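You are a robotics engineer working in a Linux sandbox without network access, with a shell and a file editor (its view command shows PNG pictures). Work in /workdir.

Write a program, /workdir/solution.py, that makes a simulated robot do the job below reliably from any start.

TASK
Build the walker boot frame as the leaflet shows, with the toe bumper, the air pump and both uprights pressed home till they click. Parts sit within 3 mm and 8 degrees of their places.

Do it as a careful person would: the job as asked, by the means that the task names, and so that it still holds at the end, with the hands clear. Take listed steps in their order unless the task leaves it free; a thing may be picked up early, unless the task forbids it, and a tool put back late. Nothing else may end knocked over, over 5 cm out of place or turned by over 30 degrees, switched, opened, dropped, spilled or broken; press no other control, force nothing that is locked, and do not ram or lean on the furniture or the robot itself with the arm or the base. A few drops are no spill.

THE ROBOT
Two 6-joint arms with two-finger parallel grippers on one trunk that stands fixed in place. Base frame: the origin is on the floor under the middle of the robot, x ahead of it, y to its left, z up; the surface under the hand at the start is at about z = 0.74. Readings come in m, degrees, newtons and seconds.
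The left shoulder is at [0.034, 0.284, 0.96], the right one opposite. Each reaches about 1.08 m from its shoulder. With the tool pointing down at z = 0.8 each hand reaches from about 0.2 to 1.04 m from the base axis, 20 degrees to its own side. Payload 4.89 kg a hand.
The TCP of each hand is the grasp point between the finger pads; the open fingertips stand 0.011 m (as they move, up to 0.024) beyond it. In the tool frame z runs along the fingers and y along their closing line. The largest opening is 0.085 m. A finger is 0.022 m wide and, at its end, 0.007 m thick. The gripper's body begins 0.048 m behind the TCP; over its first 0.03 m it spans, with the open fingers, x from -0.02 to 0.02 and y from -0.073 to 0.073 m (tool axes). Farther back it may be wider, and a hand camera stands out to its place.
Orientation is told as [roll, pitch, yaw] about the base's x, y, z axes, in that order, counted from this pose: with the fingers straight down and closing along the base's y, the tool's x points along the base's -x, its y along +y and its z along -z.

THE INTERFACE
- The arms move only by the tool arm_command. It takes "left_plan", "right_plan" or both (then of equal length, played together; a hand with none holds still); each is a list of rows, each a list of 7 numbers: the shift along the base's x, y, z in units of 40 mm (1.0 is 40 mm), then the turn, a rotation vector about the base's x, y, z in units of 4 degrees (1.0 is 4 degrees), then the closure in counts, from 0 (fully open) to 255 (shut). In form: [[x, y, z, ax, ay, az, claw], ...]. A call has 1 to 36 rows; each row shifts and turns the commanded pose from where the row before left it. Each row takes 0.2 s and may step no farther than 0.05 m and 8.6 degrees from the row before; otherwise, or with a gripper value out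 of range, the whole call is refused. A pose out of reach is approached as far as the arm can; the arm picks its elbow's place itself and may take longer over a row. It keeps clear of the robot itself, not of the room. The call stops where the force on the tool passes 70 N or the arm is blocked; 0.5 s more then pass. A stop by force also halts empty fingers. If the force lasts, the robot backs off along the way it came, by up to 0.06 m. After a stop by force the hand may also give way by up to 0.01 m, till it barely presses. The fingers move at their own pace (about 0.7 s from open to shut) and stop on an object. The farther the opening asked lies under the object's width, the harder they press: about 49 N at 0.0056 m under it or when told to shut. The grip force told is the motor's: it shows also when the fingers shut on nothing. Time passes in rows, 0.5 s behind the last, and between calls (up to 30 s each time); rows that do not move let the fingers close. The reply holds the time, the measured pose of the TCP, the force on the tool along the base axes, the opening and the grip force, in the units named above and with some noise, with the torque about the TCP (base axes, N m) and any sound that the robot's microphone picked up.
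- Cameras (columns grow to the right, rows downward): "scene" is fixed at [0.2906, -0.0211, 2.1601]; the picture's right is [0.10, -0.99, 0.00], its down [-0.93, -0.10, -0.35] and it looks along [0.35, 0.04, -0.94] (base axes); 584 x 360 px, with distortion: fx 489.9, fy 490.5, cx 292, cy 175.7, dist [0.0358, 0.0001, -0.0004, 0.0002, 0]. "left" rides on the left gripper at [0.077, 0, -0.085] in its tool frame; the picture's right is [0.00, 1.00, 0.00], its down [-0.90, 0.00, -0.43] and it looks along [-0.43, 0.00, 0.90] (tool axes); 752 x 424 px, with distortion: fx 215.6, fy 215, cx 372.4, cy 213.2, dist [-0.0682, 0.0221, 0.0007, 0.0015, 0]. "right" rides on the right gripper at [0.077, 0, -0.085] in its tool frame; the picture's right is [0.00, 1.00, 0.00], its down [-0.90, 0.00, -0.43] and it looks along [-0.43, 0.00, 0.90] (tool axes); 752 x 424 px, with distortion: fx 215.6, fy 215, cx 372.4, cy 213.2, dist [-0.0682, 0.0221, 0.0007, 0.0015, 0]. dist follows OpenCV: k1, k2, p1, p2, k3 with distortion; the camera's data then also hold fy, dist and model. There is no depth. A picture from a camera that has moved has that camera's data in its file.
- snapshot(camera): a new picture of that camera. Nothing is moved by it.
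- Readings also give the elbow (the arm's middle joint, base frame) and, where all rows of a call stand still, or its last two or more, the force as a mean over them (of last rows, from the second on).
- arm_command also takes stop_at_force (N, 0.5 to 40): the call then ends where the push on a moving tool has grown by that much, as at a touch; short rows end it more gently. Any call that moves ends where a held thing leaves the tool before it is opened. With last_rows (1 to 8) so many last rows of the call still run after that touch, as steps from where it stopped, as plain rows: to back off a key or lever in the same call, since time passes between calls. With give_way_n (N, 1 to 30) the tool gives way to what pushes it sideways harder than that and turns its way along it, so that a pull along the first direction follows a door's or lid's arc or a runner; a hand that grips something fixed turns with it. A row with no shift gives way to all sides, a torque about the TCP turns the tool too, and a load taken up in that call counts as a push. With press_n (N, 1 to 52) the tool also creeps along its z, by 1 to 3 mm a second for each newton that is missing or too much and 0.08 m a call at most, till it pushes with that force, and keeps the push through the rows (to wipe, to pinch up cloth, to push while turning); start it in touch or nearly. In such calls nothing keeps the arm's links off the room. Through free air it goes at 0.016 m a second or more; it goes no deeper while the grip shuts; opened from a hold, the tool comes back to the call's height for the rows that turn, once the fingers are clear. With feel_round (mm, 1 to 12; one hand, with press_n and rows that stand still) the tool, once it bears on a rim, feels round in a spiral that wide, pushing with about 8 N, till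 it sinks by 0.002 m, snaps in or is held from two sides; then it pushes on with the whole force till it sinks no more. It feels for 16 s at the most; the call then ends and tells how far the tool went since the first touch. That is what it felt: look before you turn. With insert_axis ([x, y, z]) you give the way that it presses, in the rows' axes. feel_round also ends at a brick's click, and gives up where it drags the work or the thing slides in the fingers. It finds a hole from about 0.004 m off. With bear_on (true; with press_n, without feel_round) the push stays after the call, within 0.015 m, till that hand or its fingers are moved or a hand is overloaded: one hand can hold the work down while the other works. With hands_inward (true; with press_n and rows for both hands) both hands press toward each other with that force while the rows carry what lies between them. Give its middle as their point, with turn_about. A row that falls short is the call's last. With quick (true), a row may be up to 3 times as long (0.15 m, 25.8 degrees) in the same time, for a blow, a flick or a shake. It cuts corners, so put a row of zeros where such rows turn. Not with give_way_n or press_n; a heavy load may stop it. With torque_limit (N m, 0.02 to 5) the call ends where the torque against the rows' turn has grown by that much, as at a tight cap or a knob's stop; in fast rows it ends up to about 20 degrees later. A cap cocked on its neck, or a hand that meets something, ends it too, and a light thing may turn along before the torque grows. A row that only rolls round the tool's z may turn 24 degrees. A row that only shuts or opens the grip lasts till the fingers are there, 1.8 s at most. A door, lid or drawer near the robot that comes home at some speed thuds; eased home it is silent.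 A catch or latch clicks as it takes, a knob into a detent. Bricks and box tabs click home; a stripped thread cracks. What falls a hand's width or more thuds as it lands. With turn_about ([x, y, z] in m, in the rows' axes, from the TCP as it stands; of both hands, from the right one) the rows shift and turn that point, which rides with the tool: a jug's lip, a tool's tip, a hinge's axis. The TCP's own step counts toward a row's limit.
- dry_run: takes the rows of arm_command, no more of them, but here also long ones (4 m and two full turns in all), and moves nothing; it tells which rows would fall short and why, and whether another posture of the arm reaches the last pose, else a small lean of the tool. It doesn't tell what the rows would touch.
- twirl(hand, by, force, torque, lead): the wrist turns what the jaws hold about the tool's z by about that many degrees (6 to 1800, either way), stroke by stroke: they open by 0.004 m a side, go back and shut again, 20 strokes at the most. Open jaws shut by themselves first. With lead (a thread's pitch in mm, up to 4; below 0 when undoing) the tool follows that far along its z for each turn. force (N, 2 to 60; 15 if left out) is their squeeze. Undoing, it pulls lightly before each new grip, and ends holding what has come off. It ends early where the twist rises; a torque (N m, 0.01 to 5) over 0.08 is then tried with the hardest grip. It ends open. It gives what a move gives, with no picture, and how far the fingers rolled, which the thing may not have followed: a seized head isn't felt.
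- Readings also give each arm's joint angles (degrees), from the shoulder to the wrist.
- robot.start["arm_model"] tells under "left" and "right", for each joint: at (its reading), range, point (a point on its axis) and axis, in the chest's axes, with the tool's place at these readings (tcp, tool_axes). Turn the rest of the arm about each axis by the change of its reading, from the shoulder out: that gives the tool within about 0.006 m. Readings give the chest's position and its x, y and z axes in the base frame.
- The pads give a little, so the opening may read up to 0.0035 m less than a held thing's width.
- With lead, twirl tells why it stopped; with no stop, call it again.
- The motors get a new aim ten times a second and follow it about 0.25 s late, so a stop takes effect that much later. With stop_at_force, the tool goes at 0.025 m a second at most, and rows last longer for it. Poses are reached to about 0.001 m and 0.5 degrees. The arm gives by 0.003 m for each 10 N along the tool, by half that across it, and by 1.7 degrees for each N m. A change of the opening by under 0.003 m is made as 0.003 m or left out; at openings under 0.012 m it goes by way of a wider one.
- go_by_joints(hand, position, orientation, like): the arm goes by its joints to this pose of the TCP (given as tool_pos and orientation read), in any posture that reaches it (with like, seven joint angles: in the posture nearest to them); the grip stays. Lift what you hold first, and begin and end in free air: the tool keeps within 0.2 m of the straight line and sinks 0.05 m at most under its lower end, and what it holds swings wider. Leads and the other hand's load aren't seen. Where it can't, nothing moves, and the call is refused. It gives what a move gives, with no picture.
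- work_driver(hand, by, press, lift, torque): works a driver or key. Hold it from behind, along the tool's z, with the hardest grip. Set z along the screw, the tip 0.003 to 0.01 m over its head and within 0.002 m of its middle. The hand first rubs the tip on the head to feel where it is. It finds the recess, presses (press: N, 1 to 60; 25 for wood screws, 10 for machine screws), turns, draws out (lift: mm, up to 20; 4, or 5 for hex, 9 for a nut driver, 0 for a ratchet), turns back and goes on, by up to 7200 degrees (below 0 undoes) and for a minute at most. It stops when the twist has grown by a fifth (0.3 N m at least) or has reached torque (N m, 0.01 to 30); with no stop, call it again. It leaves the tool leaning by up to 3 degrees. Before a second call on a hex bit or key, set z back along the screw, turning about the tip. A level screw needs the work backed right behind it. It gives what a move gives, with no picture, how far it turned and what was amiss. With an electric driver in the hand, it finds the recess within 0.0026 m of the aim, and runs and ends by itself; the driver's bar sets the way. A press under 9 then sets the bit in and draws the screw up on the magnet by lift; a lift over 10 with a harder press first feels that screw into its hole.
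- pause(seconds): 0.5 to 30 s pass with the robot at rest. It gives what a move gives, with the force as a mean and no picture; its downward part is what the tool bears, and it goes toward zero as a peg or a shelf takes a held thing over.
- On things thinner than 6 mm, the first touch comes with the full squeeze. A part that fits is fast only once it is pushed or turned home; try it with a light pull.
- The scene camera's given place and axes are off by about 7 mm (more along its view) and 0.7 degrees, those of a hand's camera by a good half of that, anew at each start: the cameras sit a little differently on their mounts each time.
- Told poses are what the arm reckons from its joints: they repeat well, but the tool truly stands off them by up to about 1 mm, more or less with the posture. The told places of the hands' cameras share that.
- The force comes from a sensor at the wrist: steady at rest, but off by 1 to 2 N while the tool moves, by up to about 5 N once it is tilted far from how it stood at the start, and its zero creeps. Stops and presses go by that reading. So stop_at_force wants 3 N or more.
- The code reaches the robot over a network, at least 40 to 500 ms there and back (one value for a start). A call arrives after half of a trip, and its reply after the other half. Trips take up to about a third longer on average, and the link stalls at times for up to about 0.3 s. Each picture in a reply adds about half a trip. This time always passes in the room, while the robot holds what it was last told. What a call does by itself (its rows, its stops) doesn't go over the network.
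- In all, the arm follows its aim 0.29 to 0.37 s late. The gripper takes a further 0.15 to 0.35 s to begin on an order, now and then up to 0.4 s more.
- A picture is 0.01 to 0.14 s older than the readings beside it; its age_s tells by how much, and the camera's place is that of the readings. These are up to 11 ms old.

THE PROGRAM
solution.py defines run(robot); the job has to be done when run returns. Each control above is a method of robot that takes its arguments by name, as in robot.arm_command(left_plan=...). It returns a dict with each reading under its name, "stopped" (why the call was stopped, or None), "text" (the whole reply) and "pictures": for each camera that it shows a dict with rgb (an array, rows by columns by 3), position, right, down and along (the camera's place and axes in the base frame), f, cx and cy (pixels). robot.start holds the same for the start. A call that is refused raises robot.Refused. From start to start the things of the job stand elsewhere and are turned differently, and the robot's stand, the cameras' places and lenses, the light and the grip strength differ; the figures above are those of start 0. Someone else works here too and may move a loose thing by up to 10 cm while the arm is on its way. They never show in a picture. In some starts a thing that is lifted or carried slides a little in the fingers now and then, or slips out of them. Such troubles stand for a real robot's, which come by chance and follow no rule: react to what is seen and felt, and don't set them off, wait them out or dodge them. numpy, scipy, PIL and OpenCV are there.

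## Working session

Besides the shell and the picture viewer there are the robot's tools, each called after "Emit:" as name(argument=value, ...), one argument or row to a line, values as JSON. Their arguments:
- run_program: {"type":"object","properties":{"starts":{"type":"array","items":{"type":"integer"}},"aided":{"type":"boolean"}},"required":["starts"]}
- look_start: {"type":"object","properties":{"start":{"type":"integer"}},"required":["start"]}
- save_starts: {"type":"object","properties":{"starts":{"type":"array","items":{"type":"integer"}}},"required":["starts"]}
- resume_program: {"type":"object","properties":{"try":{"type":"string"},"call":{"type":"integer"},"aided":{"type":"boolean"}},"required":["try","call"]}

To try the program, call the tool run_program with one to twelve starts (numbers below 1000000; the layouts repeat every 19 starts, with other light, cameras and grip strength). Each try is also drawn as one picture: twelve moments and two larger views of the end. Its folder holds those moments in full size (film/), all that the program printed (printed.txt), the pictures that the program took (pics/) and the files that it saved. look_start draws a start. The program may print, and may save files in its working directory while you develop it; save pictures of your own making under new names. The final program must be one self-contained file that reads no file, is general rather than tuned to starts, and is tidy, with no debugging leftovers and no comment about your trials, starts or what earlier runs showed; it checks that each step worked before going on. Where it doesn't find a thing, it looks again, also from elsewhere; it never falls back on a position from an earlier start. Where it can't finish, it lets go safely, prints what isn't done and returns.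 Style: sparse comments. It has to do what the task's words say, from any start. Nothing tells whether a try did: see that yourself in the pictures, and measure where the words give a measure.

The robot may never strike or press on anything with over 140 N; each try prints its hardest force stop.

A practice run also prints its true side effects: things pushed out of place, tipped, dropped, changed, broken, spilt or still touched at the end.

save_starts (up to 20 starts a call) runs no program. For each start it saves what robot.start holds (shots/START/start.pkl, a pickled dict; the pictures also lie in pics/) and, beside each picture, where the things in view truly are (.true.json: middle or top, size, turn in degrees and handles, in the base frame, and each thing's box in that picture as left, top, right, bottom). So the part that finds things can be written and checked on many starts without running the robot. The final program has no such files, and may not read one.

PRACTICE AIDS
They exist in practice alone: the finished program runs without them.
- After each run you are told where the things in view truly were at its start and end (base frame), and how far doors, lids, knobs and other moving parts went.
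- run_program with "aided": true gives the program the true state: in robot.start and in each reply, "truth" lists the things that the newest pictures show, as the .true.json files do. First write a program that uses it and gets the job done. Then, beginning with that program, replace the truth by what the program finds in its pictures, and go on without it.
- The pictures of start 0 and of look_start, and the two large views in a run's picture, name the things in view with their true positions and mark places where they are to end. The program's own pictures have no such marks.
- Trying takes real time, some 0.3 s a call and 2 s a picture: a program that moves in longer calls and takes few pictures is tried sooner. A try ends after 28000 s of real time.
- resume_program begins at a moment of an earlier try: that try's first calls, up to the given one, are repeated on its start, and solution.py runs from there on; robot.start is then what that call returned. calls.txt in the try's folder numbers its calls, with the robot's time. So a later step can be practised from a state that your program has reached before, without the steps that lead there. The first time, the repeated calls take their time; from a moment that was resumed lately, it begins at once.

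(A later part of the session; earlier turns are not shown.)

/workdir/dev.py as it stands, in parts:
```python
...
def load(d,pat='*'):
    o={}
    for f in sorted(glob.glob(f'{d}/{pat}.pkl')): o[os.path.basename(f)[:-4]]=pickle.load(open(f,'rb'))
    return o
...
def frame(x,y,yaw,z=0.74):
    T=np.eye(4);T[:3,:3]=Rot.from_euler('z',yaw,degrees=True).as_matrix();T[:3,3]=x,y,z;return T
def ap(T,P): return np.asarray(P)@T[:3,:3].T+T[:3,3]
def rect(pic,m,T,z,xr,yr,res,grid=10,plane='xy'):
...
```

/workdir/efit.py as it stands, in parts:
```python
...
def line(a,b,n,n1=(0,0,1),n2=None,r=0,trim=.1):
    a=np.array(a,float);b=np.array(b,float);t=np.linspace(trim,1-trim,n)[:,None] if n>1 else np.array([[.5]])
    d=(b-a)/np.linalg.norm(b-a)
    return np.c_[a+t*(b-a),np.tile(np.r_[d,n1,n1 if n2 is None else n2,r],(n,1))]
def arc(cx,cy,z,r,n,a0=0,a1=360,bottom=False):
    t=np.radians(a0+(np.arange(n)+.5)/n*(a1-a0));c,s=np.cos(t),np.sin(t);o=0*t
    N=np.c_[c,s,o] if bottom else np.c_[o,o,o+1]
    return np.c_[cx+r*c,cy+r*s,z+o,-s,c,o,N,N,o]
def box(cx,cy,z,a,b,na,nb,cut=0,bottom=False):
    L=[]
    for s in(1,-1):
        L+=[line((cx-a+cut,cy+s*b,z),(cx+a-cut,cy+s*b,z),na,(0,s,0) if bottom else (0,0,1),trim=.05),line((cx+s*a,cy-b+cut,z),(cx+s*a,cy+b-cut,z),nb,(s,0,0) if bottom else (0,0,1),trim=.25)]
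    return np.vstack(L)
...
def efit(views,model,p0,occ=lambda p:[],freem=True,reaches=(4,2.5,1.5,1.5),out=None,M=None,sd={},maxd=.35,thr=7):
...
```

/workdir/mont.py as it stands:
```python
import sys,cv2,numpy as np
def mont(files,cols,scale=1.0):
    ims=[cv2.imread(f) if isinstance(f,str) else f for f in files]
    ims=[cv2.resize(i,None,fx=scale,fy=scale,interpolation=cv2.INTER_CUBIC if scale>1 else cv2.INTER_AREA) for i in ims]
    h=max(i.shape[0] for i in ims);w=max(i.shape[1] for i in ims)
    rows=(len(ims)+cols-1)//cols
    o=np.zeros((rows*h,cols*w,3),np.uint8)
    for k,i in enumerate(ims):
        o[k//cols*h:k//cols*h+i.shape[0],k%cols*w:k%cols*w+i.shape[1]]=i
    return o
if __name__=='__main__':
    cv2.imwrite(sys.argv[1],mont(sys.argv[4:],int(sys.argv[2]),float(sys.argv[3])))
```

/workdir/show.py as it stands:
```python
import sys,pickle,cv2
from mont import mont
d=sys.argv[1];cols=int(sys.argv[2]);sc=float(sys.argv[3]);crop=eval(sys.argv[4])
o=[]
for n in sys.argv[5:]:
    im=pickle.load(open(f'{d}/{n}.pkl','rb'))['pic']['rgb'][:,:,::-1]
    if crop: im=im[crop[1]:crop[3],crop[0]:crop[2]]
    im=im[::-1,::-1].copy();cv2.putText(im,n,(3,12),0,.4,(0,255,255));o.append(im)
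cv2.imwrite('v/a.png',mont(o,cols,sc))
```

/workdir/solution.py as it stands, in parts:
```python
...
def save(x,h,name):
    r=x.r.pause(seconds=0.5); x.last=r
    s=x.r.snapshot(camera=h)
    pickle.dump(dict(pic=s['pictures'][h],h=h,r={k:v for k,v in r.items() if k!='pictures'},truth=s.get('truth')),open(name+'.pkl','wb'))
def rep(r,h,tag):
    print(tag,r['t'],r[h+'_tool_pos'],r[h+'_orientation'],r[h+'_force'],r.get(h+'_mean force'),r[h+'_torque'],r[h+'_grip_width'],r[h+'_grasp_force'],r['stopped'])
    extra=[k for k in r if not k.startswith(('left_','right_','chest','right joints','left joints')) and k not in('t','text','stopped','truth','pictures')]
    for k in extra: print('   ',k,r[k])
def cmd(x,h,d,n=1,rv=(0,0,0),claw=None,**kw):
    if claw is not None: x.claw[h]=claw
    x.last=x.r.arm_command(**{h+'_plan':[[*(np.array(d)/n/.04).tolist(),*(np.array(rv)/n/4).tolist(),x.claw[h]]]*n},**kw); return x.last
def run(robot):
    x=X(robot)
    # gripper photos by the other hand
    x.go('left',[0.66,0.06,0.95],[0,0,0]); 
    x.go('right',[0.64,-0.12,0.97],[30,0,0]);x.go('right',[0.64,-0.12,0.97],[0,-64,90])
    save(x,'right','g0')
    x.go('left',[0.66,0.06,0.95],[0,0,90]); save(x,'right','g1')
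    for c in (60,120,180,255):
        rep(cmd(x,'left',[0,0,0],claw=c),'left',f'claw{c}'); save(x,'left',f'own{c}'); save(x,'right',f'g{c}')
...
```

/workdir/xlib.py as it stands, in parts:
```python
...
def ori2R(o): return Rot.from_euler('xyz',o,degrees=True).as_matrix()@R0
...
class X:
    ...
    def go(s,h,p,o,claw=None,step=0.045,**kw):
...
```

View /workdir/v/a.png

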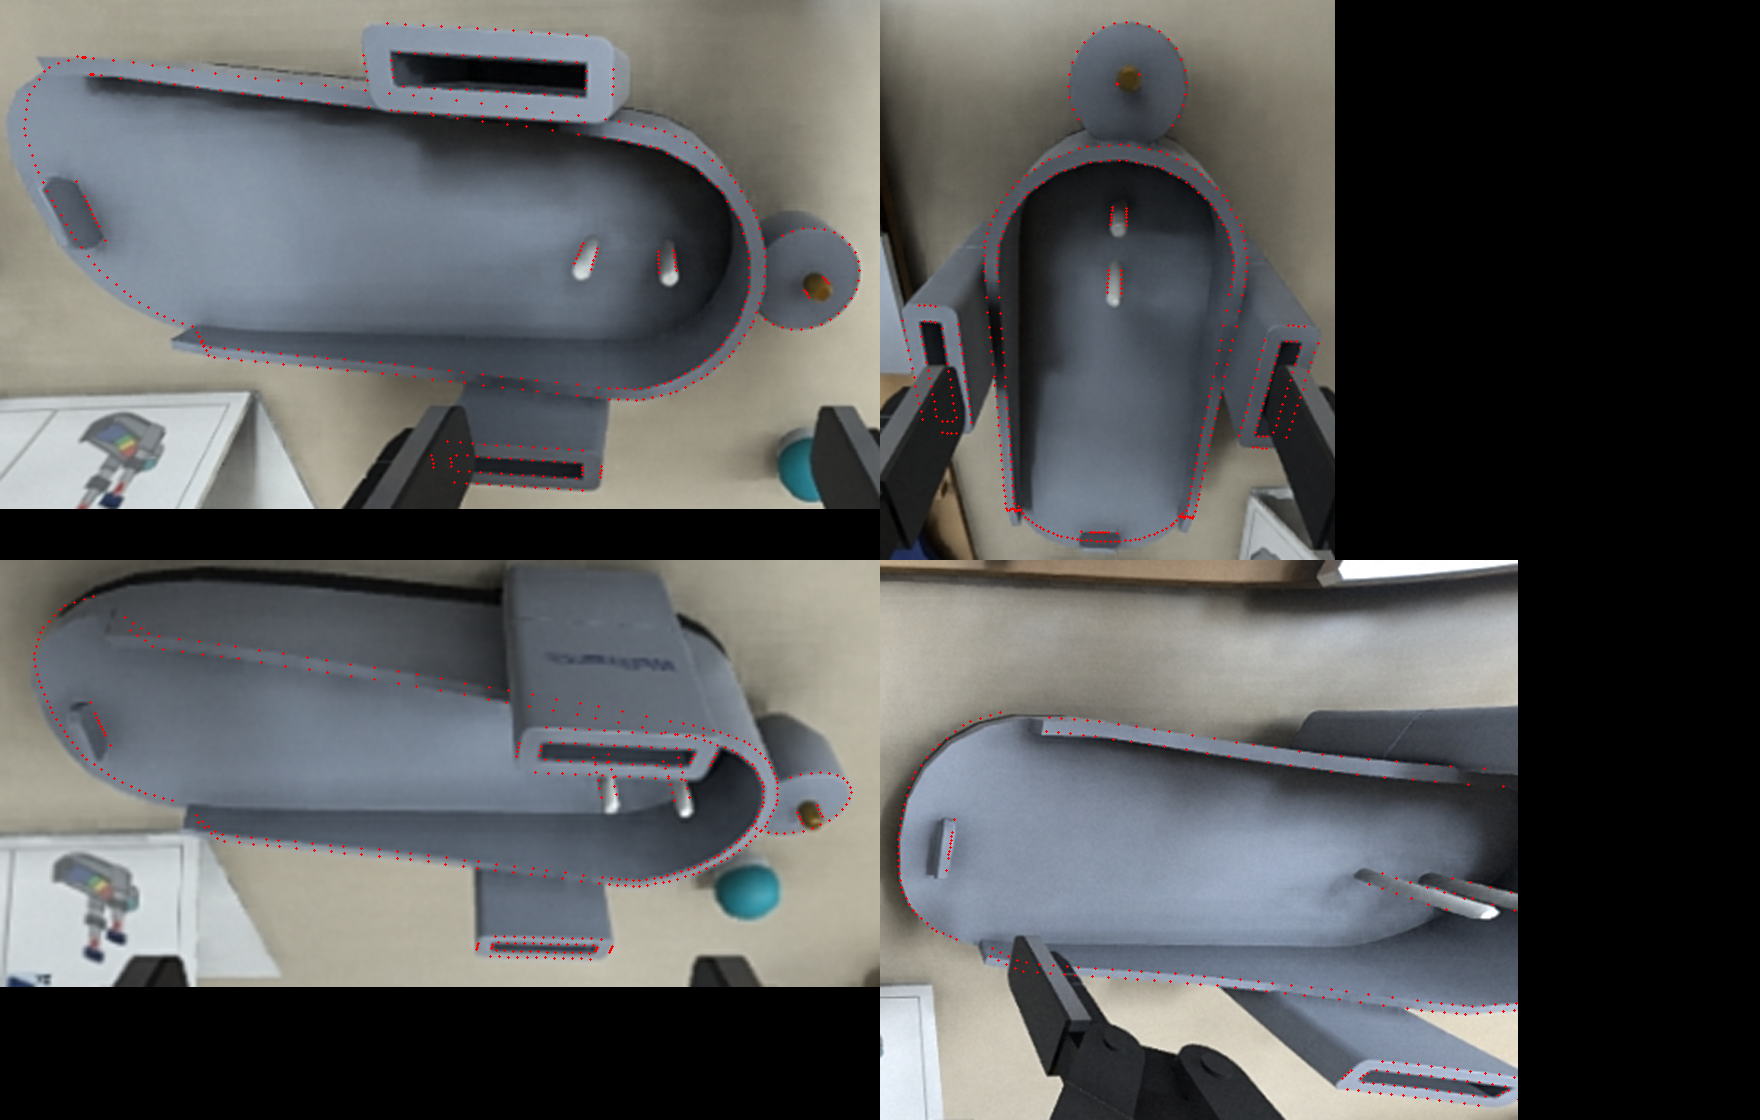

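```bash
cd /workdir; cat >> dev.py <<'E'
M0={'left':np.array([0.0025,-0.0054,0.0036,-0.0043,0.0056,-0.002,-0.0009,-0.5597,-0.2905,-0.0002]),'right':np.array([-0.0017,-0.0045,-0.0039,0.0028,0.0033,-0.0011,-0.0007,-0.7689,-0.5687,-0.0008])}
E
cat > r1.py <<'E'
from dev import *
V=load('runs/003_start0');T=frame(.90121,.08806,-94.17,.74-.00125)
r=lambda n,*a,**k:rect(V[n]['pic'],M0[V[n]['h']],T,*a,**k)
o=[r(n,30,(105,175),(-65,65),.2) for n in('toe0','toe3','toe5','toe2')]+[r('toe3',143,(-35,35),(-10,120),.2,plane='yz')]
cv2.imwrite('v/a.png',mont(o,5))
E
python3 r1.py
```

```text
(no output)
```

View /workdir/v/a.png

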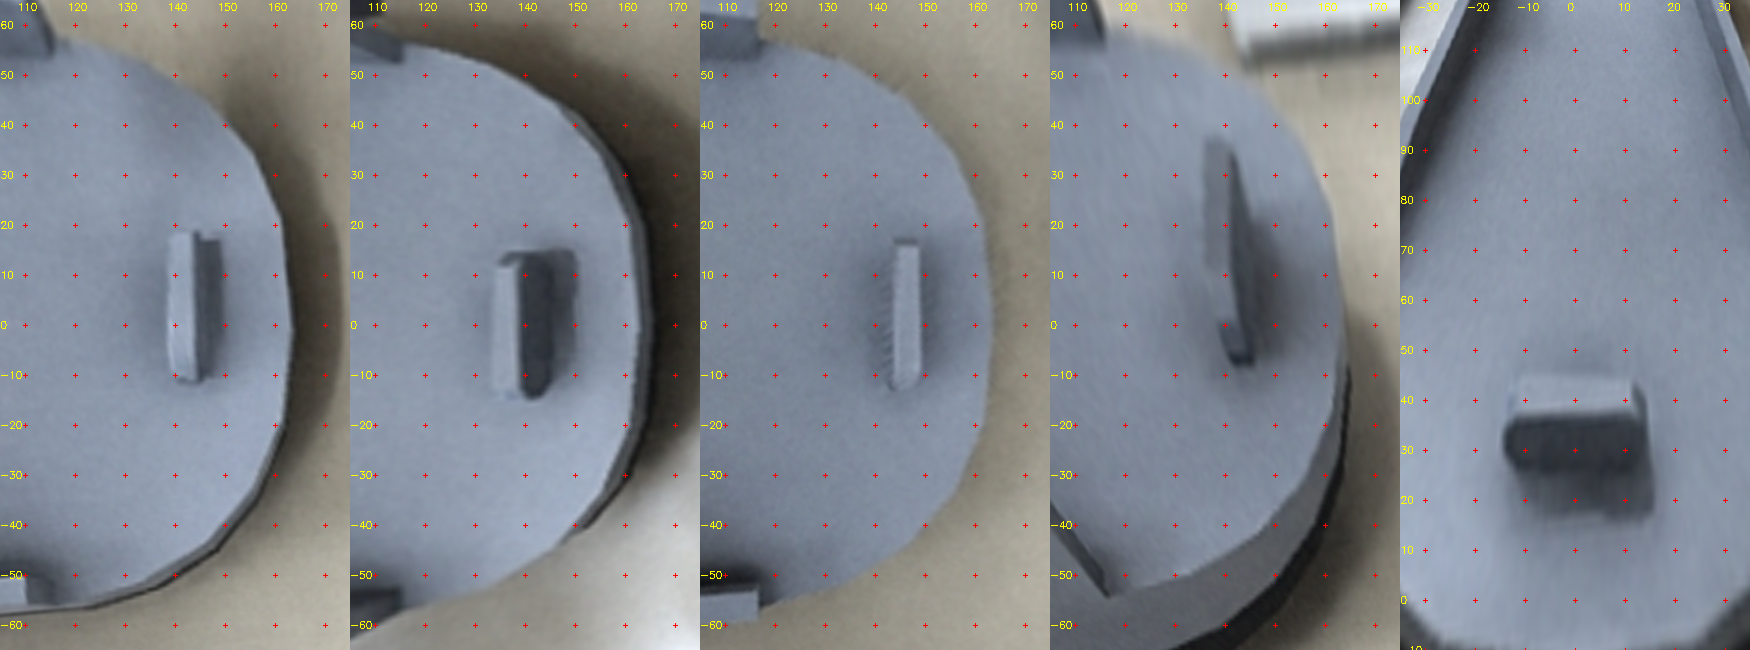

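```bash
cd /workdir; cat > r1.py <<'E'
from dev import *
V=load('runs/003_start0')
r=lambda n,*a,**k:rect(V[n]['pic'],M0[V[n]['h']],*a,**k)
TB=frame(.884,-.169,-96,.739);TT=frame(.932,-.364,-125,.739);TP=frame(1.047,.268,0)
o=[r('toe3',TB,36,(-35,35),(-55,55),.2),r('toe2',TB,36,(-35,35),(-55,55),.2),r('guide3',TT,24,(-35,35),(-55,55),.2),r('leaf2',TT,24,(-35,35),(-55,55),.2),r('heel3',TP,0,(-35,35),(-30,80),.2,plane='yz')]
a=mont(o,5)
b=r('ins1',frame(.726,-.091,-91,.739),26,(-130,130),(-55,55),.26)
c=r('wedge1',frame(.802,.469,-98),9,(-80,80),(-55,55),.26)
w=np.hstack([b,c]);w=np.pad(w,((0,0),(0,a.shape[1]-w.shape[1]),(0,0)))
cv2.imwrite('v/a.png',np.vstack([a,w]))
E
python3 r1.py
```

```text
(no output)
```

View /workdir/v/a.png

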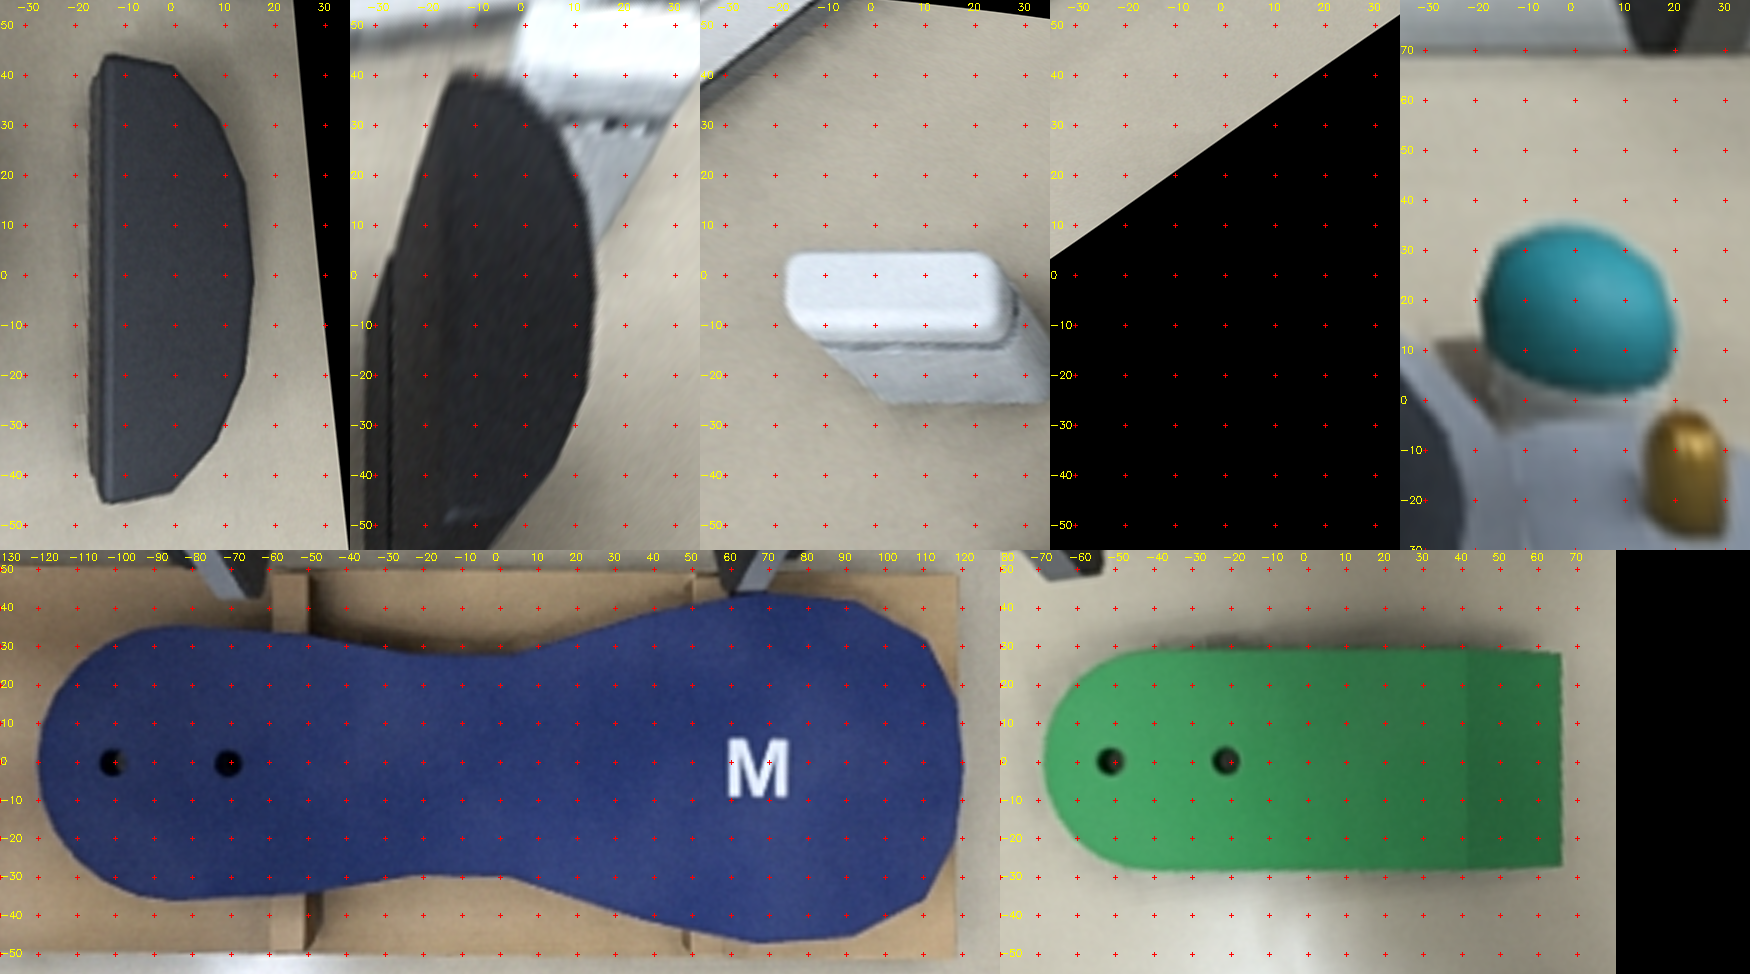

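```bash
cd /workdir; python3 - <<'E'
s=open('body.py').read()
open('helpers.py','w').write(s[:s.index('def run(')])
E
cat > body.py <<'E'
def run(robot):
    x=X(robot)
    def show(h,tag,yaw):
        o='left' if h=='right' else 'right'; s=1 if h=='right' else -1
        x.go(h,[0.7,-.06*s,0.98],[0,0,yaw]); save(x,h,tag+'_own')
        x.go(h,[0.7,-.02*s,0.96],Rot.from_euler('x',s*80,degrees=True).as_matrix()@ori2R([0,0,yaw]))
        x.go(o,[0.7,0.16*s,1.0],[0,-60,-90*s])
        for k,(dx,dy,dz) in enumerate([(0,0,0),(0.05,0,0),(-0.05,0,0),(0,-0.02,0.05)]):
            x.go(o,[0.7+dx,(0.07+dy)*s,0.99+dz],[0,-60,-90*s]); save(x,o,f'{tag}_u{k}')
        x.go(o,[0.7,0.25*s,1.0],[0,-60,-90*s])
        x.go(h,[0.7,-.06*s,0.98],[0,0,yaw]); x.go(o,[0.65,0.35*s,1.0],[0,0,0])
    for h,tag,p,o,c in (('right','bump',[.884,-.169,.7765],[0,0,-6],90),('right','tip',[.932,-.364,.770],[0,0,55],130),('left','pump',[1.047-.003,.268,.767],[0,-27,0],60)):
        p=np.array(p)
        x.go(h,p+[-.1,0,.15],o,claw=c); x.go(h,p+[-.01,0,.06],o); save(x,h,tag+'_a');x.go(h,p+[0,0,.035],o); save(x,h,tag+'_b')
        x.go(h,p,o,step=.01); save(x,h,tag+'_c'); rep(cmd(x,h,[0,0,0],claw=255),h,tag); save(x,h,tag+'_d')
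        x.go(h,p+[0,0,.04],o,step=.02);x.go(h,p+[-.1,0,.15],o); rep(x.last,h,tag)
        show(h,tag,0); rep(x.last,h,tag)
        x.go(h,p+[-.1,0,.15],o); x.go(h,p+[0,0,.03],o);x.go(h,p,o,step=.01); cmd(x,h,[0,0,0],claw=c); x.go(h,p+[0,0,.06],o);x.go(h,p+[-.1,0,.15],o)
    x.go('left',[0.87,0.15,0.92],[0,-10,-70])
    rng=np.random.default_rng(0); log=[]
    for k in range(150):
        d=rng.normal(size=3)*[.0003,.001,.0003,.0005,.01][k%5]*(1 if k%10!=9 else 0)
        if k%10==9: d=-sum(l[0] for l in log)
        n=1 if k<75 else 3
        r=cmd(x,'left',d,n); log.append((d,r['left_tool_pos'],r['left_orientation'],r['left_joint angles'],r['left_force']))
    pickle.dump(log,open('log.pk','wb'))
E
cat xlib.py helpers.py body.py > solution.py
```

```text
(no output)
```

Emit:
run_program(
  starts=[0],
  aided=true,
)

```text
start 0: the program ran to its end; ended at 404 s after 274 calls; force stops 0; side effects: none; picture: runs/005_start0/film.png
truly, at the start (base frame, m): boot shell middle [0.902, 0.089, 0.787], turned -94.0 degrees; foam insole middle [0.726, -0.091, 0.762], turned -91.0 degrees; green heel wedge middle [0.802, 0.469, 0.744], turned -98.0 degrees; yellow heel wedge middle [0.906, 0.406, 0.744], turned -115.0 degrees; red heel wedge middle [0.688, 0.439, 0.744], turned -67.0 degrees; wide strap guide middle [0.683, -0.346, 0.754], turned -108.0 degrees; narrow strap guide middle [0.793, -0.314, 0.754], turned -74.0 degrees; upright tip middle [0.961, -0.21, 0.752], turned -101.0 degrees; wide strap guide middle [0.74, -0.333, 0.754], turned -92.0 degrees; narrow strap guide middle [0.852, -0.345, 0.754], turned -102.0 degrees; upright tip middle [0.932, -0.364, 0.752], turned -125.0 degrees; toe bumper middle [0.884, -0.169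, 0.758], turned -96.0 degrees; air pump middle [1.047, 0.268, 0.757], turned -98.0 degrees; boot upright middle [0.695, 0.19, 0.761], turned -1.0 degrees; boot upright middle [0.771, 0.188, 0.761], turned -1.0 degrees; boot parts board middle [0.73, 0.042, 0.749], turned -91.0 degrees
truly, at the end (base frame, m): boot shell middle [0.902, 0.089, 0.787], turned -94.0 degrees; foam insole middle [0.726, -0.091, 0.762], turned -91.0 degrees; green heel wedge middle [0.802, 0.469, 0.744], turned -98.0 degrees; yellow heel wedge middle [0.906, 0.406, 0.744], turned -115.0 degrees; red heel wedge middle [0.688, 0.439, 0.744], turned -67.0 degrees; wide strap guide middle [0.683, -0.346, 0.754], turned -108.0 degrees; narrow strap guide middle [0.793, -0.314, 0.754], turned -74.0 degrees; upright tip middle [0.961, -0.21, 0.752], turned -101.0 degrees; wide strap guide middle [0.74, -0.333, 0.754], turned -92.0 degrees; narrow strap guide middle [0.852, -0.345, 0.754], turned -102.0 degrees; upright tip middle [0.932, -0.365, 0.752], turned -125.0 degrees; toe bumper middle [0.884, -0.168, 0.758], turned -96.0 degrees; air pump middle [1.047, 0.268, 0.757], turned -98.0 degrees; boot upright middle [0.695, 0.19, 0.761], turned -1.0 degrees; boot upright middle [0.771, 0.188, 0.761], turned -1.0 degrees; boot parts board middle [0.73, 0.042, 0.749], turned -91.0 degrees
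bump 16.1 [0.884, -0.1686, 0.7765] [0.0, 0.0, -6.0] [-0.2, 0.5, 0.3] [-0.21, 0.56, 0.41] [-0.09, -0.02, 0.0] 0.0304 48.1 None
bump 21.3 [0.7838, -0.1693, 0.9263] [0.0, 0.1, -6.0] [-0.1, 0.7, -1.2] None [-0.09, -0.01, -0.02] 0.0304 48.7 None
bump 53.7 [0.7002, -0.0611, 0.98] [0.1, 0.0, 0.2] [-1.2, 0.7, -0.9] None [-0.11, -0.2, -0.01] 0.0304 48.5 None
tip 77.8 [0.9326, -0.3641, 0.7699] [0.0, -0.1, 54.6] [-0.1, 0.9, 0.5] [-0.07, 1.0, 0.55] [-0.13, -0.02, 0.0] 0.0161 49.3 None
tip 83.0 [0.8321, -0.3641, 0.9199] [0.0, -0.1, 55.1] [-0.2, 0.0, -1.2] None [0.01, -0.02, 0.0] 0.0161 48.9 None
tip 116.2 [0.6996, -0.06, 0.98] [0.0, 0.1, -0.1] [-0.5, -0.1, -0.5] None [0.01, -0.1, -0.02] 0.0161 48.7 None
pump 142.3 [1.0439, 0.2678, 0.7683] [-0.3, -27.1, 0.3] [-2.1, -0.8, 2.9] [-1.98, -0.8, 1.86] [0.12, -0.13, 0.09] 0.0301 49.2 None
pump 147.2 [0.944, 0.2683, 0.9172] [-0.3, -27.0, -0.1] [-1.6, -0.2, 1.2] None [0.03, -0.14, 0.04] 0.0301 49.0 None
pump 180.9 [0.6996, 0.0606, 0.9796] [0.1, 0.1, 0.0] [-1.1, -0.8, -1.0] None [0.14, -0.16, 0.01] 0.0301 48.7 None
```

```bash
cd /workdir; python3 show.py runs/005_start0 3 2.4 '(250,130,500,330)' bump_u0 tip_u0 pump_u0 bump_d tip_d pump_d; python3 - <<'E'
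import pickle,numpy as np
L=pickle.load(open('runs/005_start0/log.pk','rb'))
c=np.cumsum([l[0] for l in L],0)+[.87,.15,.92];p=np.array([l[1] for l in L]);o=np.array([l[2] for l in L])
e=(p-c)*1000
print(e.mean(0),e.std(0),o.std(0))
for k in range(5):print(k,e[k:75:5].std(0).round(2),e[75+k::5].std(0).round(2))
for i in range(1,22): print((L[i][0]*1000).round(1),((p[i]-p[i-1])*1000).round(1),e[i].round(1),o[i],L[i][4])
E
```

```text
[0.63816907 0.23708167 0.27810874] [0.38820003 0.35342226 0.52238099] [1.41264134e-02 2.37486842e-02 1.98951966e-13]
0 [0.31 0.31 0.32] [0.39 0.29 0.36]
1 [0.3  0.33 0.31] [0.38 0.39 0.37]
2 [0.31 0.29 0.32] [0.35 0.42 0.38]
3 [0.25 0.3  0.29] [0.38 0.42 0.38]
4 [0.31 0.23 0.46] [0.36 0.31 0.25]
[ 0.1 -0.5  0.4] [ 0.6 -0.4  0.1] [ 0.5  0.2 -0.3] [ -0.1 -10.1 -70.1] [-0.7, 0.2, 0.3]
[ 0.4  0.3 -0.2] [0.1 0.3 0.2] [0.2 0.2 0.2] [ -0.1 -10.1 -70.1] [-0.6, 0.2, 0.3]
[-0.6 -0.3  0. ] [0. 0. 0.] [0.8 0.5 0.1] [ -0.1 -10.1 -70.1] [-0.7, 0.4, 0.2]
[-23.3  -2.2 -12.5] [-23.6  -2.5 -12.9] [ 0.4  0.2 -0.3] [ -0.1 -10.1 -70.1] [-1.2, 0.4, 0.5]
[-0.2 -0.2 -0.1] [0.2 0.  0. ] [ 0.9  0.4 -0.2] [ -0.1 -10.1 -70.1] [-0.5, 0.5, 0.9]
[ 0.4  1.  -0.1] [0. 1. 0.] [ 0.5  0.3 -0.1] [ -0.1 -10.1 -70.1] [-1.0, 0.1, 0.6]
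[ 0.4 -0.2  0.1] [0. 0. 0.] [ 0.   0.5 -0.2] [ -0.1 -10.1 -70.1] [-0.7, 0.1, 0.6]
[ 0.5  0.  -0.4] [ 0.7 -0.6 -0.4] [ 0.3 -0.1 -0.2] [ -0.1 -10.1 -70.1] [-1.1, 0.4, 0.5]
[22.3  2.1 12.6] [22.3  2.3 12.4] [ 0.3  0.1 -0.4] [ -0.1 -10.  -70.1] [-1.0, 0.4, 0.3]
[-0.3 -0.1 -0. ] [-0.1 -0.1  0.4] [0.5 0.1 0. ] [ -0.1 -10.1 -70.1] [-0.9, 0.3, 0.5]
[0.5 0.2 0.4] [ 0.   0.1 -0.1] [-0.  -0.1 -0.4] [ -0.1 -10.1 -70.1] [-1.1, 0.2, 0.3]
[-0.2 -0.   0.2] [ 0.  -0.1  0. ] [ 0.2 -0.1 -0.6] [ -0.1 -10.1 -70.1] [-1.2, 0.2, 0.3]
[ 0.7 -0.6  0.8] [1.  0.3 0.9] [ 0.4  0.8 -0.5] [ -0.1 -10.1 -70.1] [-0.8, -0.2, 0.2]
[13.5  7.8  2.6] [13.2  7.3  2.2] [ 0.2  0.3 -0.9] [ -0.2 -10.  -70.1] [-0.9, 0.4, 0.1]
[-0.1  0.4  0.6] [ 0.3 -0.1  1.3] [ 0.5 -0.2 -0.2] [ -0.1 -10.1 -70.1] [-1.0, -0.1, 0.3]
[1.8 1.3 0.4] [ 1.7  1.4 -0.1] [ 0.4 -0.1 -0.7] [ -0.1 -10.1 -70.1] [-1.2, 0.2, 0.8]
[-0.4 -0.   0.2] [ 0.1 -0.1  1.2] [ 0.9 -0.2  0.3] [ -0.1 -10.1 -70.1] [-1.1, 0.0, 1.0]
[-0.6  0.2  0.2] [-1.2  0.8 -0.1] [ 0.4  0.4 -0. ] [ -0.1 -10.1 -70.1] [-0.4, -0.1, 0.5]
[-14.9  -9.2  -5.3] [-14.9  -9.   -4.8] [0.4 0.6 0.5] [  0.  -10.1 -70.1] [-1.0, 0.3, 0.7]
[-0.1 -0.4  0.5] [-0.1 -1.2 -0.2] [ 0.4 -0.2 -0.2] [ -0.1 -10.1 -70.1] [-0.8, 0.1, 0.5]
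[-0.5  0.3 -0.3] [0.1 0.4 0.1] [ 1.  -0.2  0.1] [ -0.1 -10.1 -70.1] [-0.7, 0.5, 0.5]
```

View /workdir/v/a.png

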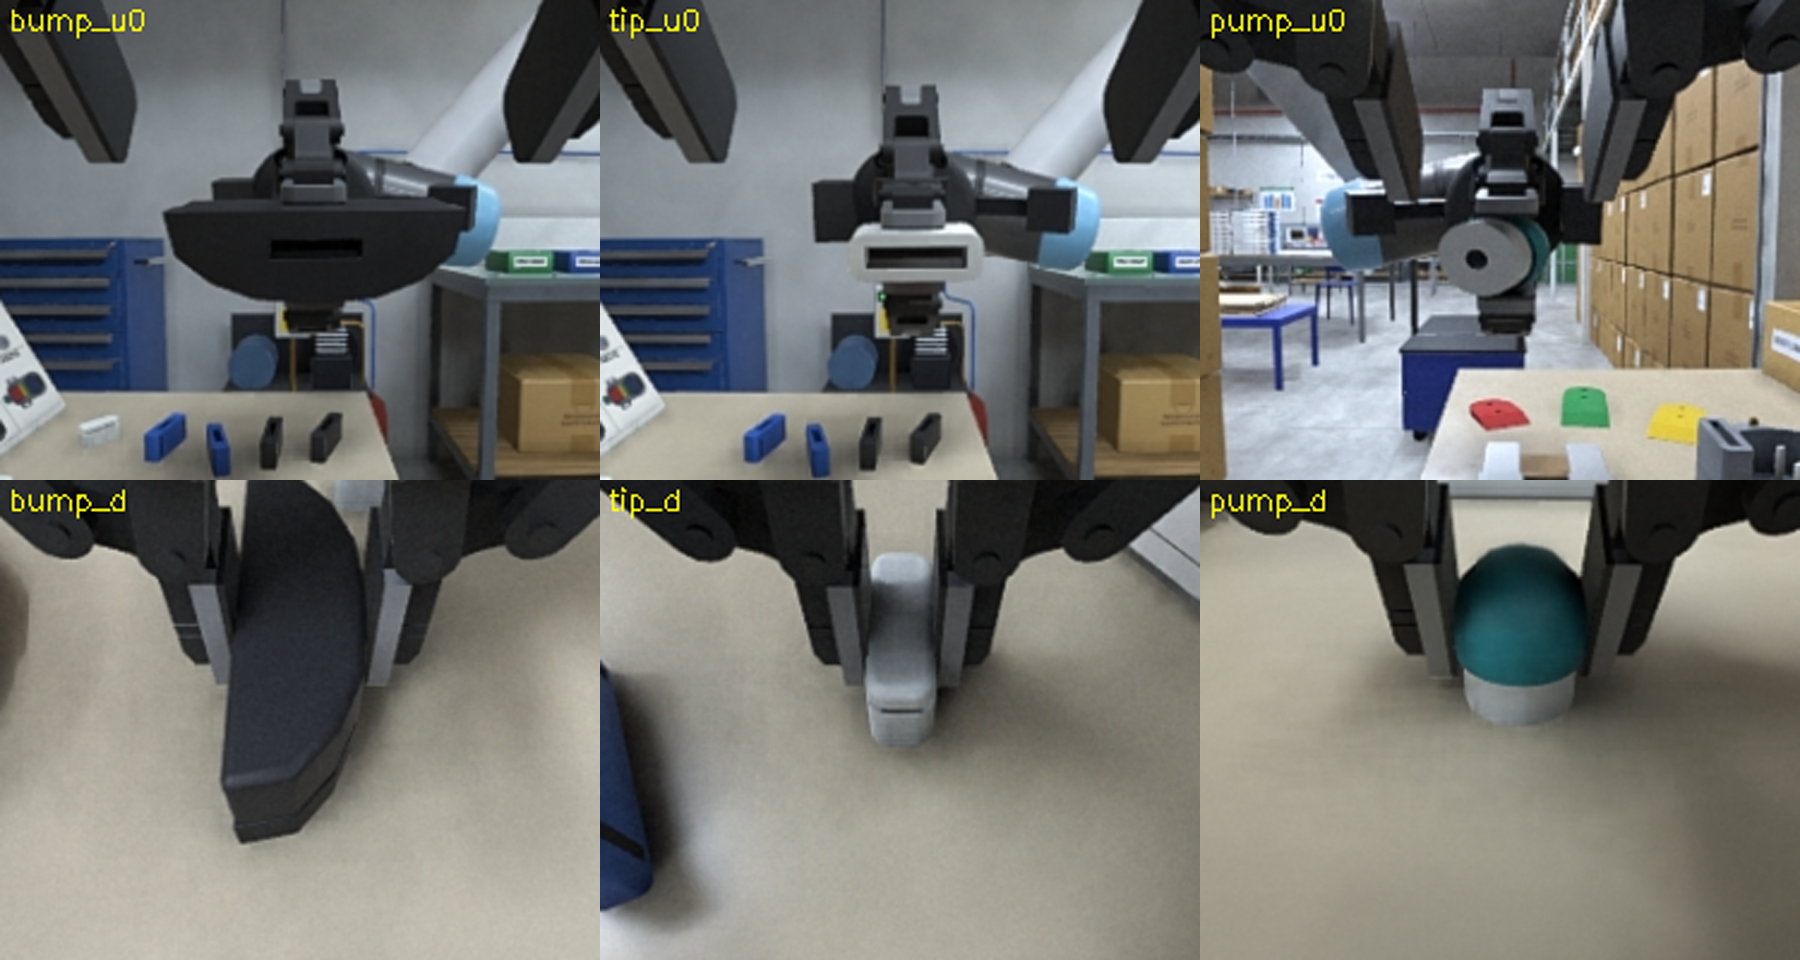

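```bash
cd /workdir
cat > f2.py <<'E'
from efit import *
import sys
V=load('runs/003_start0');W=load('runs/005_start0')
def TT(p,k=''): return frame(p['X'+k]/1e3,p['Y'+k]/1e3,p['A'+k],.74+p['Z']/1e3)
sel=lambda D,*a:{n:v for n,v in D.items() if n.startswith(a)}
def poly(pts,z,n=3,bottom=False,sym=True):
    L=[]
    for s in((1,-1) if sym else (1,)):
        for a,b in zip(pts,pts[1:]):
            N=np.array([b[1]-a[1],-(b[0]-a[0]),0.])*[1,s,1];N/=np.linalg.norm(N)
            L.append(line((a[0],s*a[1],z),(b[0],s*b[1],z),n,N if bottom else (0,0,1)))
    return np.vstack(L)
w=sys.argv[1]
if w=='toe':
    Y=[0,20,34.5,45.5,52.5,56];p0=dict(X=901.21,Y=88.06,A=-94.17,Z=-1.25,tx=145.5,ta=2.4,tb=12.5,tz=39.5,fz=30,wz=46,wx=116,wy=57.5)
    for i,x in enumerate([163.3,161.5,156,147,135,122]): p0[f'x{i}']=x
    def model(p,h):
        L=[box(p['tx'],0,p['tz'],p['ta'],p['tb'],1,8),poly([(p[f'x{i}'],y) for i,y in enumerate(Y)],p['fz'],5)]
        for s in(1,-1): L+=[box(-47,s*61,95,22.6,3.68,12,3),line((p['wx'],s*53,p['wz']),(p['wx'],s*57,p['wz']),2)]+[line((100,s*(57.9-k),47.5),(p['wx'],s*(p['wy']-k),p['wz']),4) for k in(0,5.1)]+[line((45,s*(55.69-k),52.97),(75,s*(57.22-k),49.84),6) for k in(0,5.1)]
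        return [(TT(p),np.vstack(L))]
    efit({**sel(V,'toe'),**sel(W,'bump_a','bump_b')},model,p0,freem=False,sd=dict(X=.2,Y=.2,A=.05,Z=.2))
if w=='guide':
    G=[(683,-346,-108),(740,-333,-92),(793,-314,-74),(852,-345,-102)];p0=dict(Z=-1,H=28,a0=37.5,a1=34.5,s0=19.6,s1=16.6,b=8,sb=3.6)
    for k,g in enumerate(G): p0.update({f'X{k}':g[0]-1,f'Y{k}':g[1]-.5,f'A{k}':g[2]})
    def model(p,h): return [(TT(p,str(k)),np.vstack([box(0,0,p['H'],p[f'a{k//2}'],p['b'],12,3,3),box(0,0,0,p[f'a{k//2}'],p['b'],12,3,3,True),box(0,0,p['H'],p[f's{k//2}'],p['sb'],8,3)])) for k in range(4)]
    efit(sel(V,'guide'),model,p0,lambda p:[(TT(p,str(k)),(-37,-8,0),(37,8,27)) for k in range(4)],freem=False,maxd=.2)
if w=='wedge':
    G=[(802,469,-98,137),(906,406,-115,110),(688,439,-67,84)];p0=dict(Z=0,H=9,hr=3.6,b=29,x0=-17,ex=25,eb=28,ez=1.5)
    for k,g in enumerate(G):
        o=ap(frame(g[0]/1e3,g[1]/1e3,g[2]),[(17-g[3]/2)/1e3,0,0]);p0.update({f'X{k}':o[0]*1e3,f'Y{k}':o[1]*1e3,f'A{k}':g[2],f'L{k}':g[3]-17})
    p0['cx']=12
    def model(p,h):
        o=[]
        for k in range(3):
            L=p[f'L{k}'];E=[arc(0,0,p['H'],p['hr'],12),arc(30,0,p['H'],p['hr'],12),arc(p['cx'],0,p['H'],p['cx']-p['x0'],20,95,265),arc(p['cx'],0,0,p['cx']-p['x0'],20,95,265,True),line((L,-27,p['ez']),(L,27,p['ez']),10),line((L-p['ex'],-27,p['H']),(L-p['ex'],27,p['H']),10)]
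            for s in(1,-1): E+=[line((15,s*p['b'],p['H']),(L-27,s*p['b'],p['H']),8),line((15,s*p['b'],0),(L-27,s*p['b'],0),8,(0,s,0)),line((L-p['ex'],s*p['b'],p['H']),(L,s*p['eb'],p['ez']),4)]
            o.append((TT(p,str(k)),np.vstack(E)))
        return o
    efit(sel(V,'wedge','heel','upr'),model,p0,freem=False,maxd=.25,reaches=(3,2,1.5,1.5),thr=5)
if w=='insole':
    X=[225,221.7,213,196,172,148,106,85,52,20];Y=[0,17,34,43.5,45,41,29,29,33.5,35.5]
    o=ap(frame(.726,-.091,-91),[-.101,0,0]);p0=dict(X=o[0]*1e3-1,Y=o[1]*1e3-.5,A=-91,Z=17,H=8,hr=3.6,x0=-20,cx=15)
    X=[221.5,219.5,212,194,170,146,104,80,50,18]
    for i in range(10): p0[f'x{i}' if i<3 else f'y{i}']=X[i] if i<3 else Y[i]
    def model(p,h):
        pts=[(p.get(f'x{i}',X[i]) if i else p['t'],p.get(f'y{i}',Y[i])) for i in range(10)]
        return [(TT(p),np.vstack([arc(0,0,p['H'],p['hr'],12),arc(30,0,p['H'],p['hr'],12),arc(p['cx'],0,p['H'],p['cx']-p['x0'],20,95,265),arc(p['cx'],0,0,p['cx']-p['x0'],20,95,265,True),poly(pts,p['H'],5),poly(pts,0,5,True)]))]
    p0['t']=X[0];p0['x0']=-20
    efit(sel(V,'ins'),model,p0,freem=False,maxd=.25,thr=5)
if w=='upright':
    p0=dict(Z=18,X0=695,Y0=190,A0=89,X1=771,Y1=188,A1=89,H=6,L=107.5,s1=-23,s2=42.5,b0=22,b1=19,b2=16)
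    def model(p,h):
        E=[];xs=[-p['L'],p['s1'],p['s2'],p['L']]
        for z,bt in((p['H'],0),(0,1)):
            N=lambda *n:n if bt else (0,0,1)
            for s in(1,-1):
                E+=[line((xs[i]+3,s*p[f'b{i}'],z),(xs[i+1]-3,s*p[f'b{i}'],z),10,N(0,s,0)) for i in range(3)]+[line((s*p['L'],-12,z),(s*p['L'],12,z),8,N(s,0,0))]
                E+=[line((xs[i+1],s*p[f'b{i}'],z),(xs[i+1],s*p[f'b{i+1}'],z),1,N(1,0,0)) for i in range(2)]
        return [(TT(p,str(k)),np.vstack(E)) for k in range(2)]
    efit(sel(V,'upr','heel3','shell'),model,p0,freem=False,maxd=.25,reaches=(3,2,1.5,1.5))
if w=='tip':
    p0=dict(Z=-1,X0=960,Y0=-210.5,A0=-101,X1=931,Y1=-364.5,A1=-125,H=23,a=21,b=7,A=22,B=8)
    def model(p,h): return [(TT(p,str(k)),np.vstack([box(0,0,p['H'],p['a'],p['b'],8,3,3),box(0,0,0,p['A'],p['B'],8,3,3,True)])) for k in range(2)]
    efit({**sel(V,'guide','toe','leaf'),**sel(W,'tip_a','tip_b','tip_c','bump_a','bump_b')},model,p0,freem=False,maxd=.2,out=None,sd=dict(Z=.1))
if w=='bumper':
    Y=[0,19,32.5,42.5,45];p0=dict(Z=-1,X=883,Y=-169.5,A=-96,H=36,bk=-14,BK=-16)
    for i,(x,X) in enumerate(zip([15.8,13.8,8.5,0,-13.5],[16,14.3,9,0,-16])): p0.update({f'x{i}':x,f'X{i}':X})
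    p0.update(y3=42.5,y4=45,Y3=44,Y4=47)
    def model(p,h):
        a=[(p[f'x{i}'],p.get(f'y{i}',Y[i])) for i in range(4)]+[(p['bk'],p['y4']),(p['bk'],0)];b=[(p[f'X{i}'],p.get(f'Y{i}',Y[i]*1.03)) for i in range(4)]+[(p['BK'],p['Y4']),(p['BK'],0)]
        return [(TT(p),np.vstack([poly(a,p['H'],5),poly(b,0,5,True)]))]
    efit({**sel(V,'toe','guide2','guide0','ins2'),**sel(W,'bump_a','bump_b','bump_c')},model,p0,freem=False,maxd=.25,out=['toe2','toe3','toe5','bump_a'],sd=dict(Z=.1),thr=4)
E
for w in toe guide wedge insole upright tip bumper; do echo $w; python3 f2.py $w; done
```

```text
toe
918 med 0.176 {'X': 901.2, 'Y': 88.12, 'A': -94.06, 'Z': -1.18, 'tx': 146.52, 'ta': 0.0, 'tb': 15.46, 'tz': 43.16, 'fz': 31.62, 'wz': 45.65, 'wx': 116.67, 'wy': 56.28, 'x0': 163.39, 'x1': 161.45, 'x2': 155.02, 'x3': 144.54, 'x4': 131.59, 'x5': 117.82}
guide
1069 med 0.171 {'Z': -0.71, 'H': 27.26, 'a0': 37.52, 'a1': 34.4, 's0': 19.74, 's1': 16.58, 'b': 7.93, 'sb': 3.56, 'X0': 682.02, 'Y0': -346.41, 'A0': -107.67, 'X1': 738.85, 'Y1': -332.94, 'A1': -92.36, 'X2': 791.64, 'Y2': -314.27, 'A2': -73.72, 'X3': 850.81, 'Y3': -345.65, 'A3': -101.96}
wedge
986 med 0.112 {'Z': 0.46, 'H': 8.31, 'hr': 3.48, 'b': 28.85, 'x0': -17.59, 'ex': 26.44, 'eb': 29.15, 'ez': -0.48, 'X0': 809.36, 'Y0': 519.68, 'A0': -97.77, 'L0': 119.12, 'X1': 922.16, 'Y1': 440.72, 'A1': -115.01, 'L1': 92.23, 'X2': 678.78, 'Y2': 461.36, 'A2': -67.33, 'L2': 66.12, 'cx': 11.14}
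insole
731 med 0.16 {'X': 727.69, 'Y': 9.76, 'A': -91.48, 'Z': 17.11, 'H': 7.39, 'hr': 3.37, 'x0': -19.55, 'cx': 16.1, 'x1': 220.24, 'x2': 211.9, 'y3': 43.44, 'y4': 46.01, 'y5': 41.93, 'y6': 29.32, 'y7': 28.58, 'y8': 33.7, 'y9': 35.91, 't': 221.55}
upright
864 med 0.182 {'Z': 18.24, 'X0': 695.3, 'Y0': 190.81, 'A0': 88.66, 'X1': 771.14, 'Y1': 188.92, 'A1': 88.67, 'H': 5.08, 'L': 107.26, 's1': -22.49, 's2': 42.39, 'b0': 21.85, 'b1': 18.79, 'b2': 15.72}
tip
133 med 0.146 {'Z': -1.0, 'X0': 959.67, 'Y0': -209.04, 'A0': -101.1, 'X1': 931.92, 'Y1': -363.5, 'A1': -125.0, 'H': 21.12, 'a': 20.98, 'b': 7.97, 'A': 23.81, 'B': 8.48}
bumper
533 med 0.163 {'Z': -1.22, 'X': 883.29, 'Y': -169.18, 'A': -96.26, 'H': 34.25, 'bk': -14.96, 'BK': -15.31, 'x0': 16.22, 'X0': 16.0, 'x1': 14.38, 'X1': 14.3, 'x2': 8.75, 'X2': 8.76, 'x3': -0.76, 'X3': -0.38, 'x4': -13.5, 'X4': -16.0, 'y3': 43.61, 'y4': 45.86, 'Y3': 43.93, 'Y4': 46.87}
```

```bash
cd /workdir; cat > r1.py <<'E'
from dev import *
W=load('runs/005_start0');o=[]
for n,h,z in(('bump_u0','right',-37.5),('tip_u0','right',-31),('pump_u0','left',-28.3)):
    v=W[n];T=np.eye(4);T[:3,:3]=ori2R(v['r'][h+'_orientation'])@np.diag([1,-1,-1]);T[:3,3]=v['r'][h+'_tool_pos']
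    if n[0]=='p': T[:3,:3]=T[:3,:3]@Rot.from_euler('y',-27,degrees=True).as_matrix()
    p=dict(v['pic'])
    if n[0]=='b':p['rgb']=np.clip(p['rgb']*4.,0,255).astype(np.uint8)
    o.append(rect(p,M0[v['h']],T,z,(-52,52) if n[0]=='b' else (-28,28),(-25,25),.12,grid=5,plane='xy'))
v=W['pump_b'];TP=frame(1.047,.268,0)
o2=[rect(W[k]['pic'],M0['left'],TP,z,(-25,25),(-25,25),.12,grid=5) for k,z in(('pump_b',0),('pump_b',10))]+[rect(W['pump_u3']['pic'],M0['right'],T,0,(-28,28),(-35,15),.12,grid=5,plane='xz')]
cv2.imwrite('v/b.png',mont([np.hstack(o),np.hstack(o2)],1))
E
python3 r1.py
```

```text
(no output)
```

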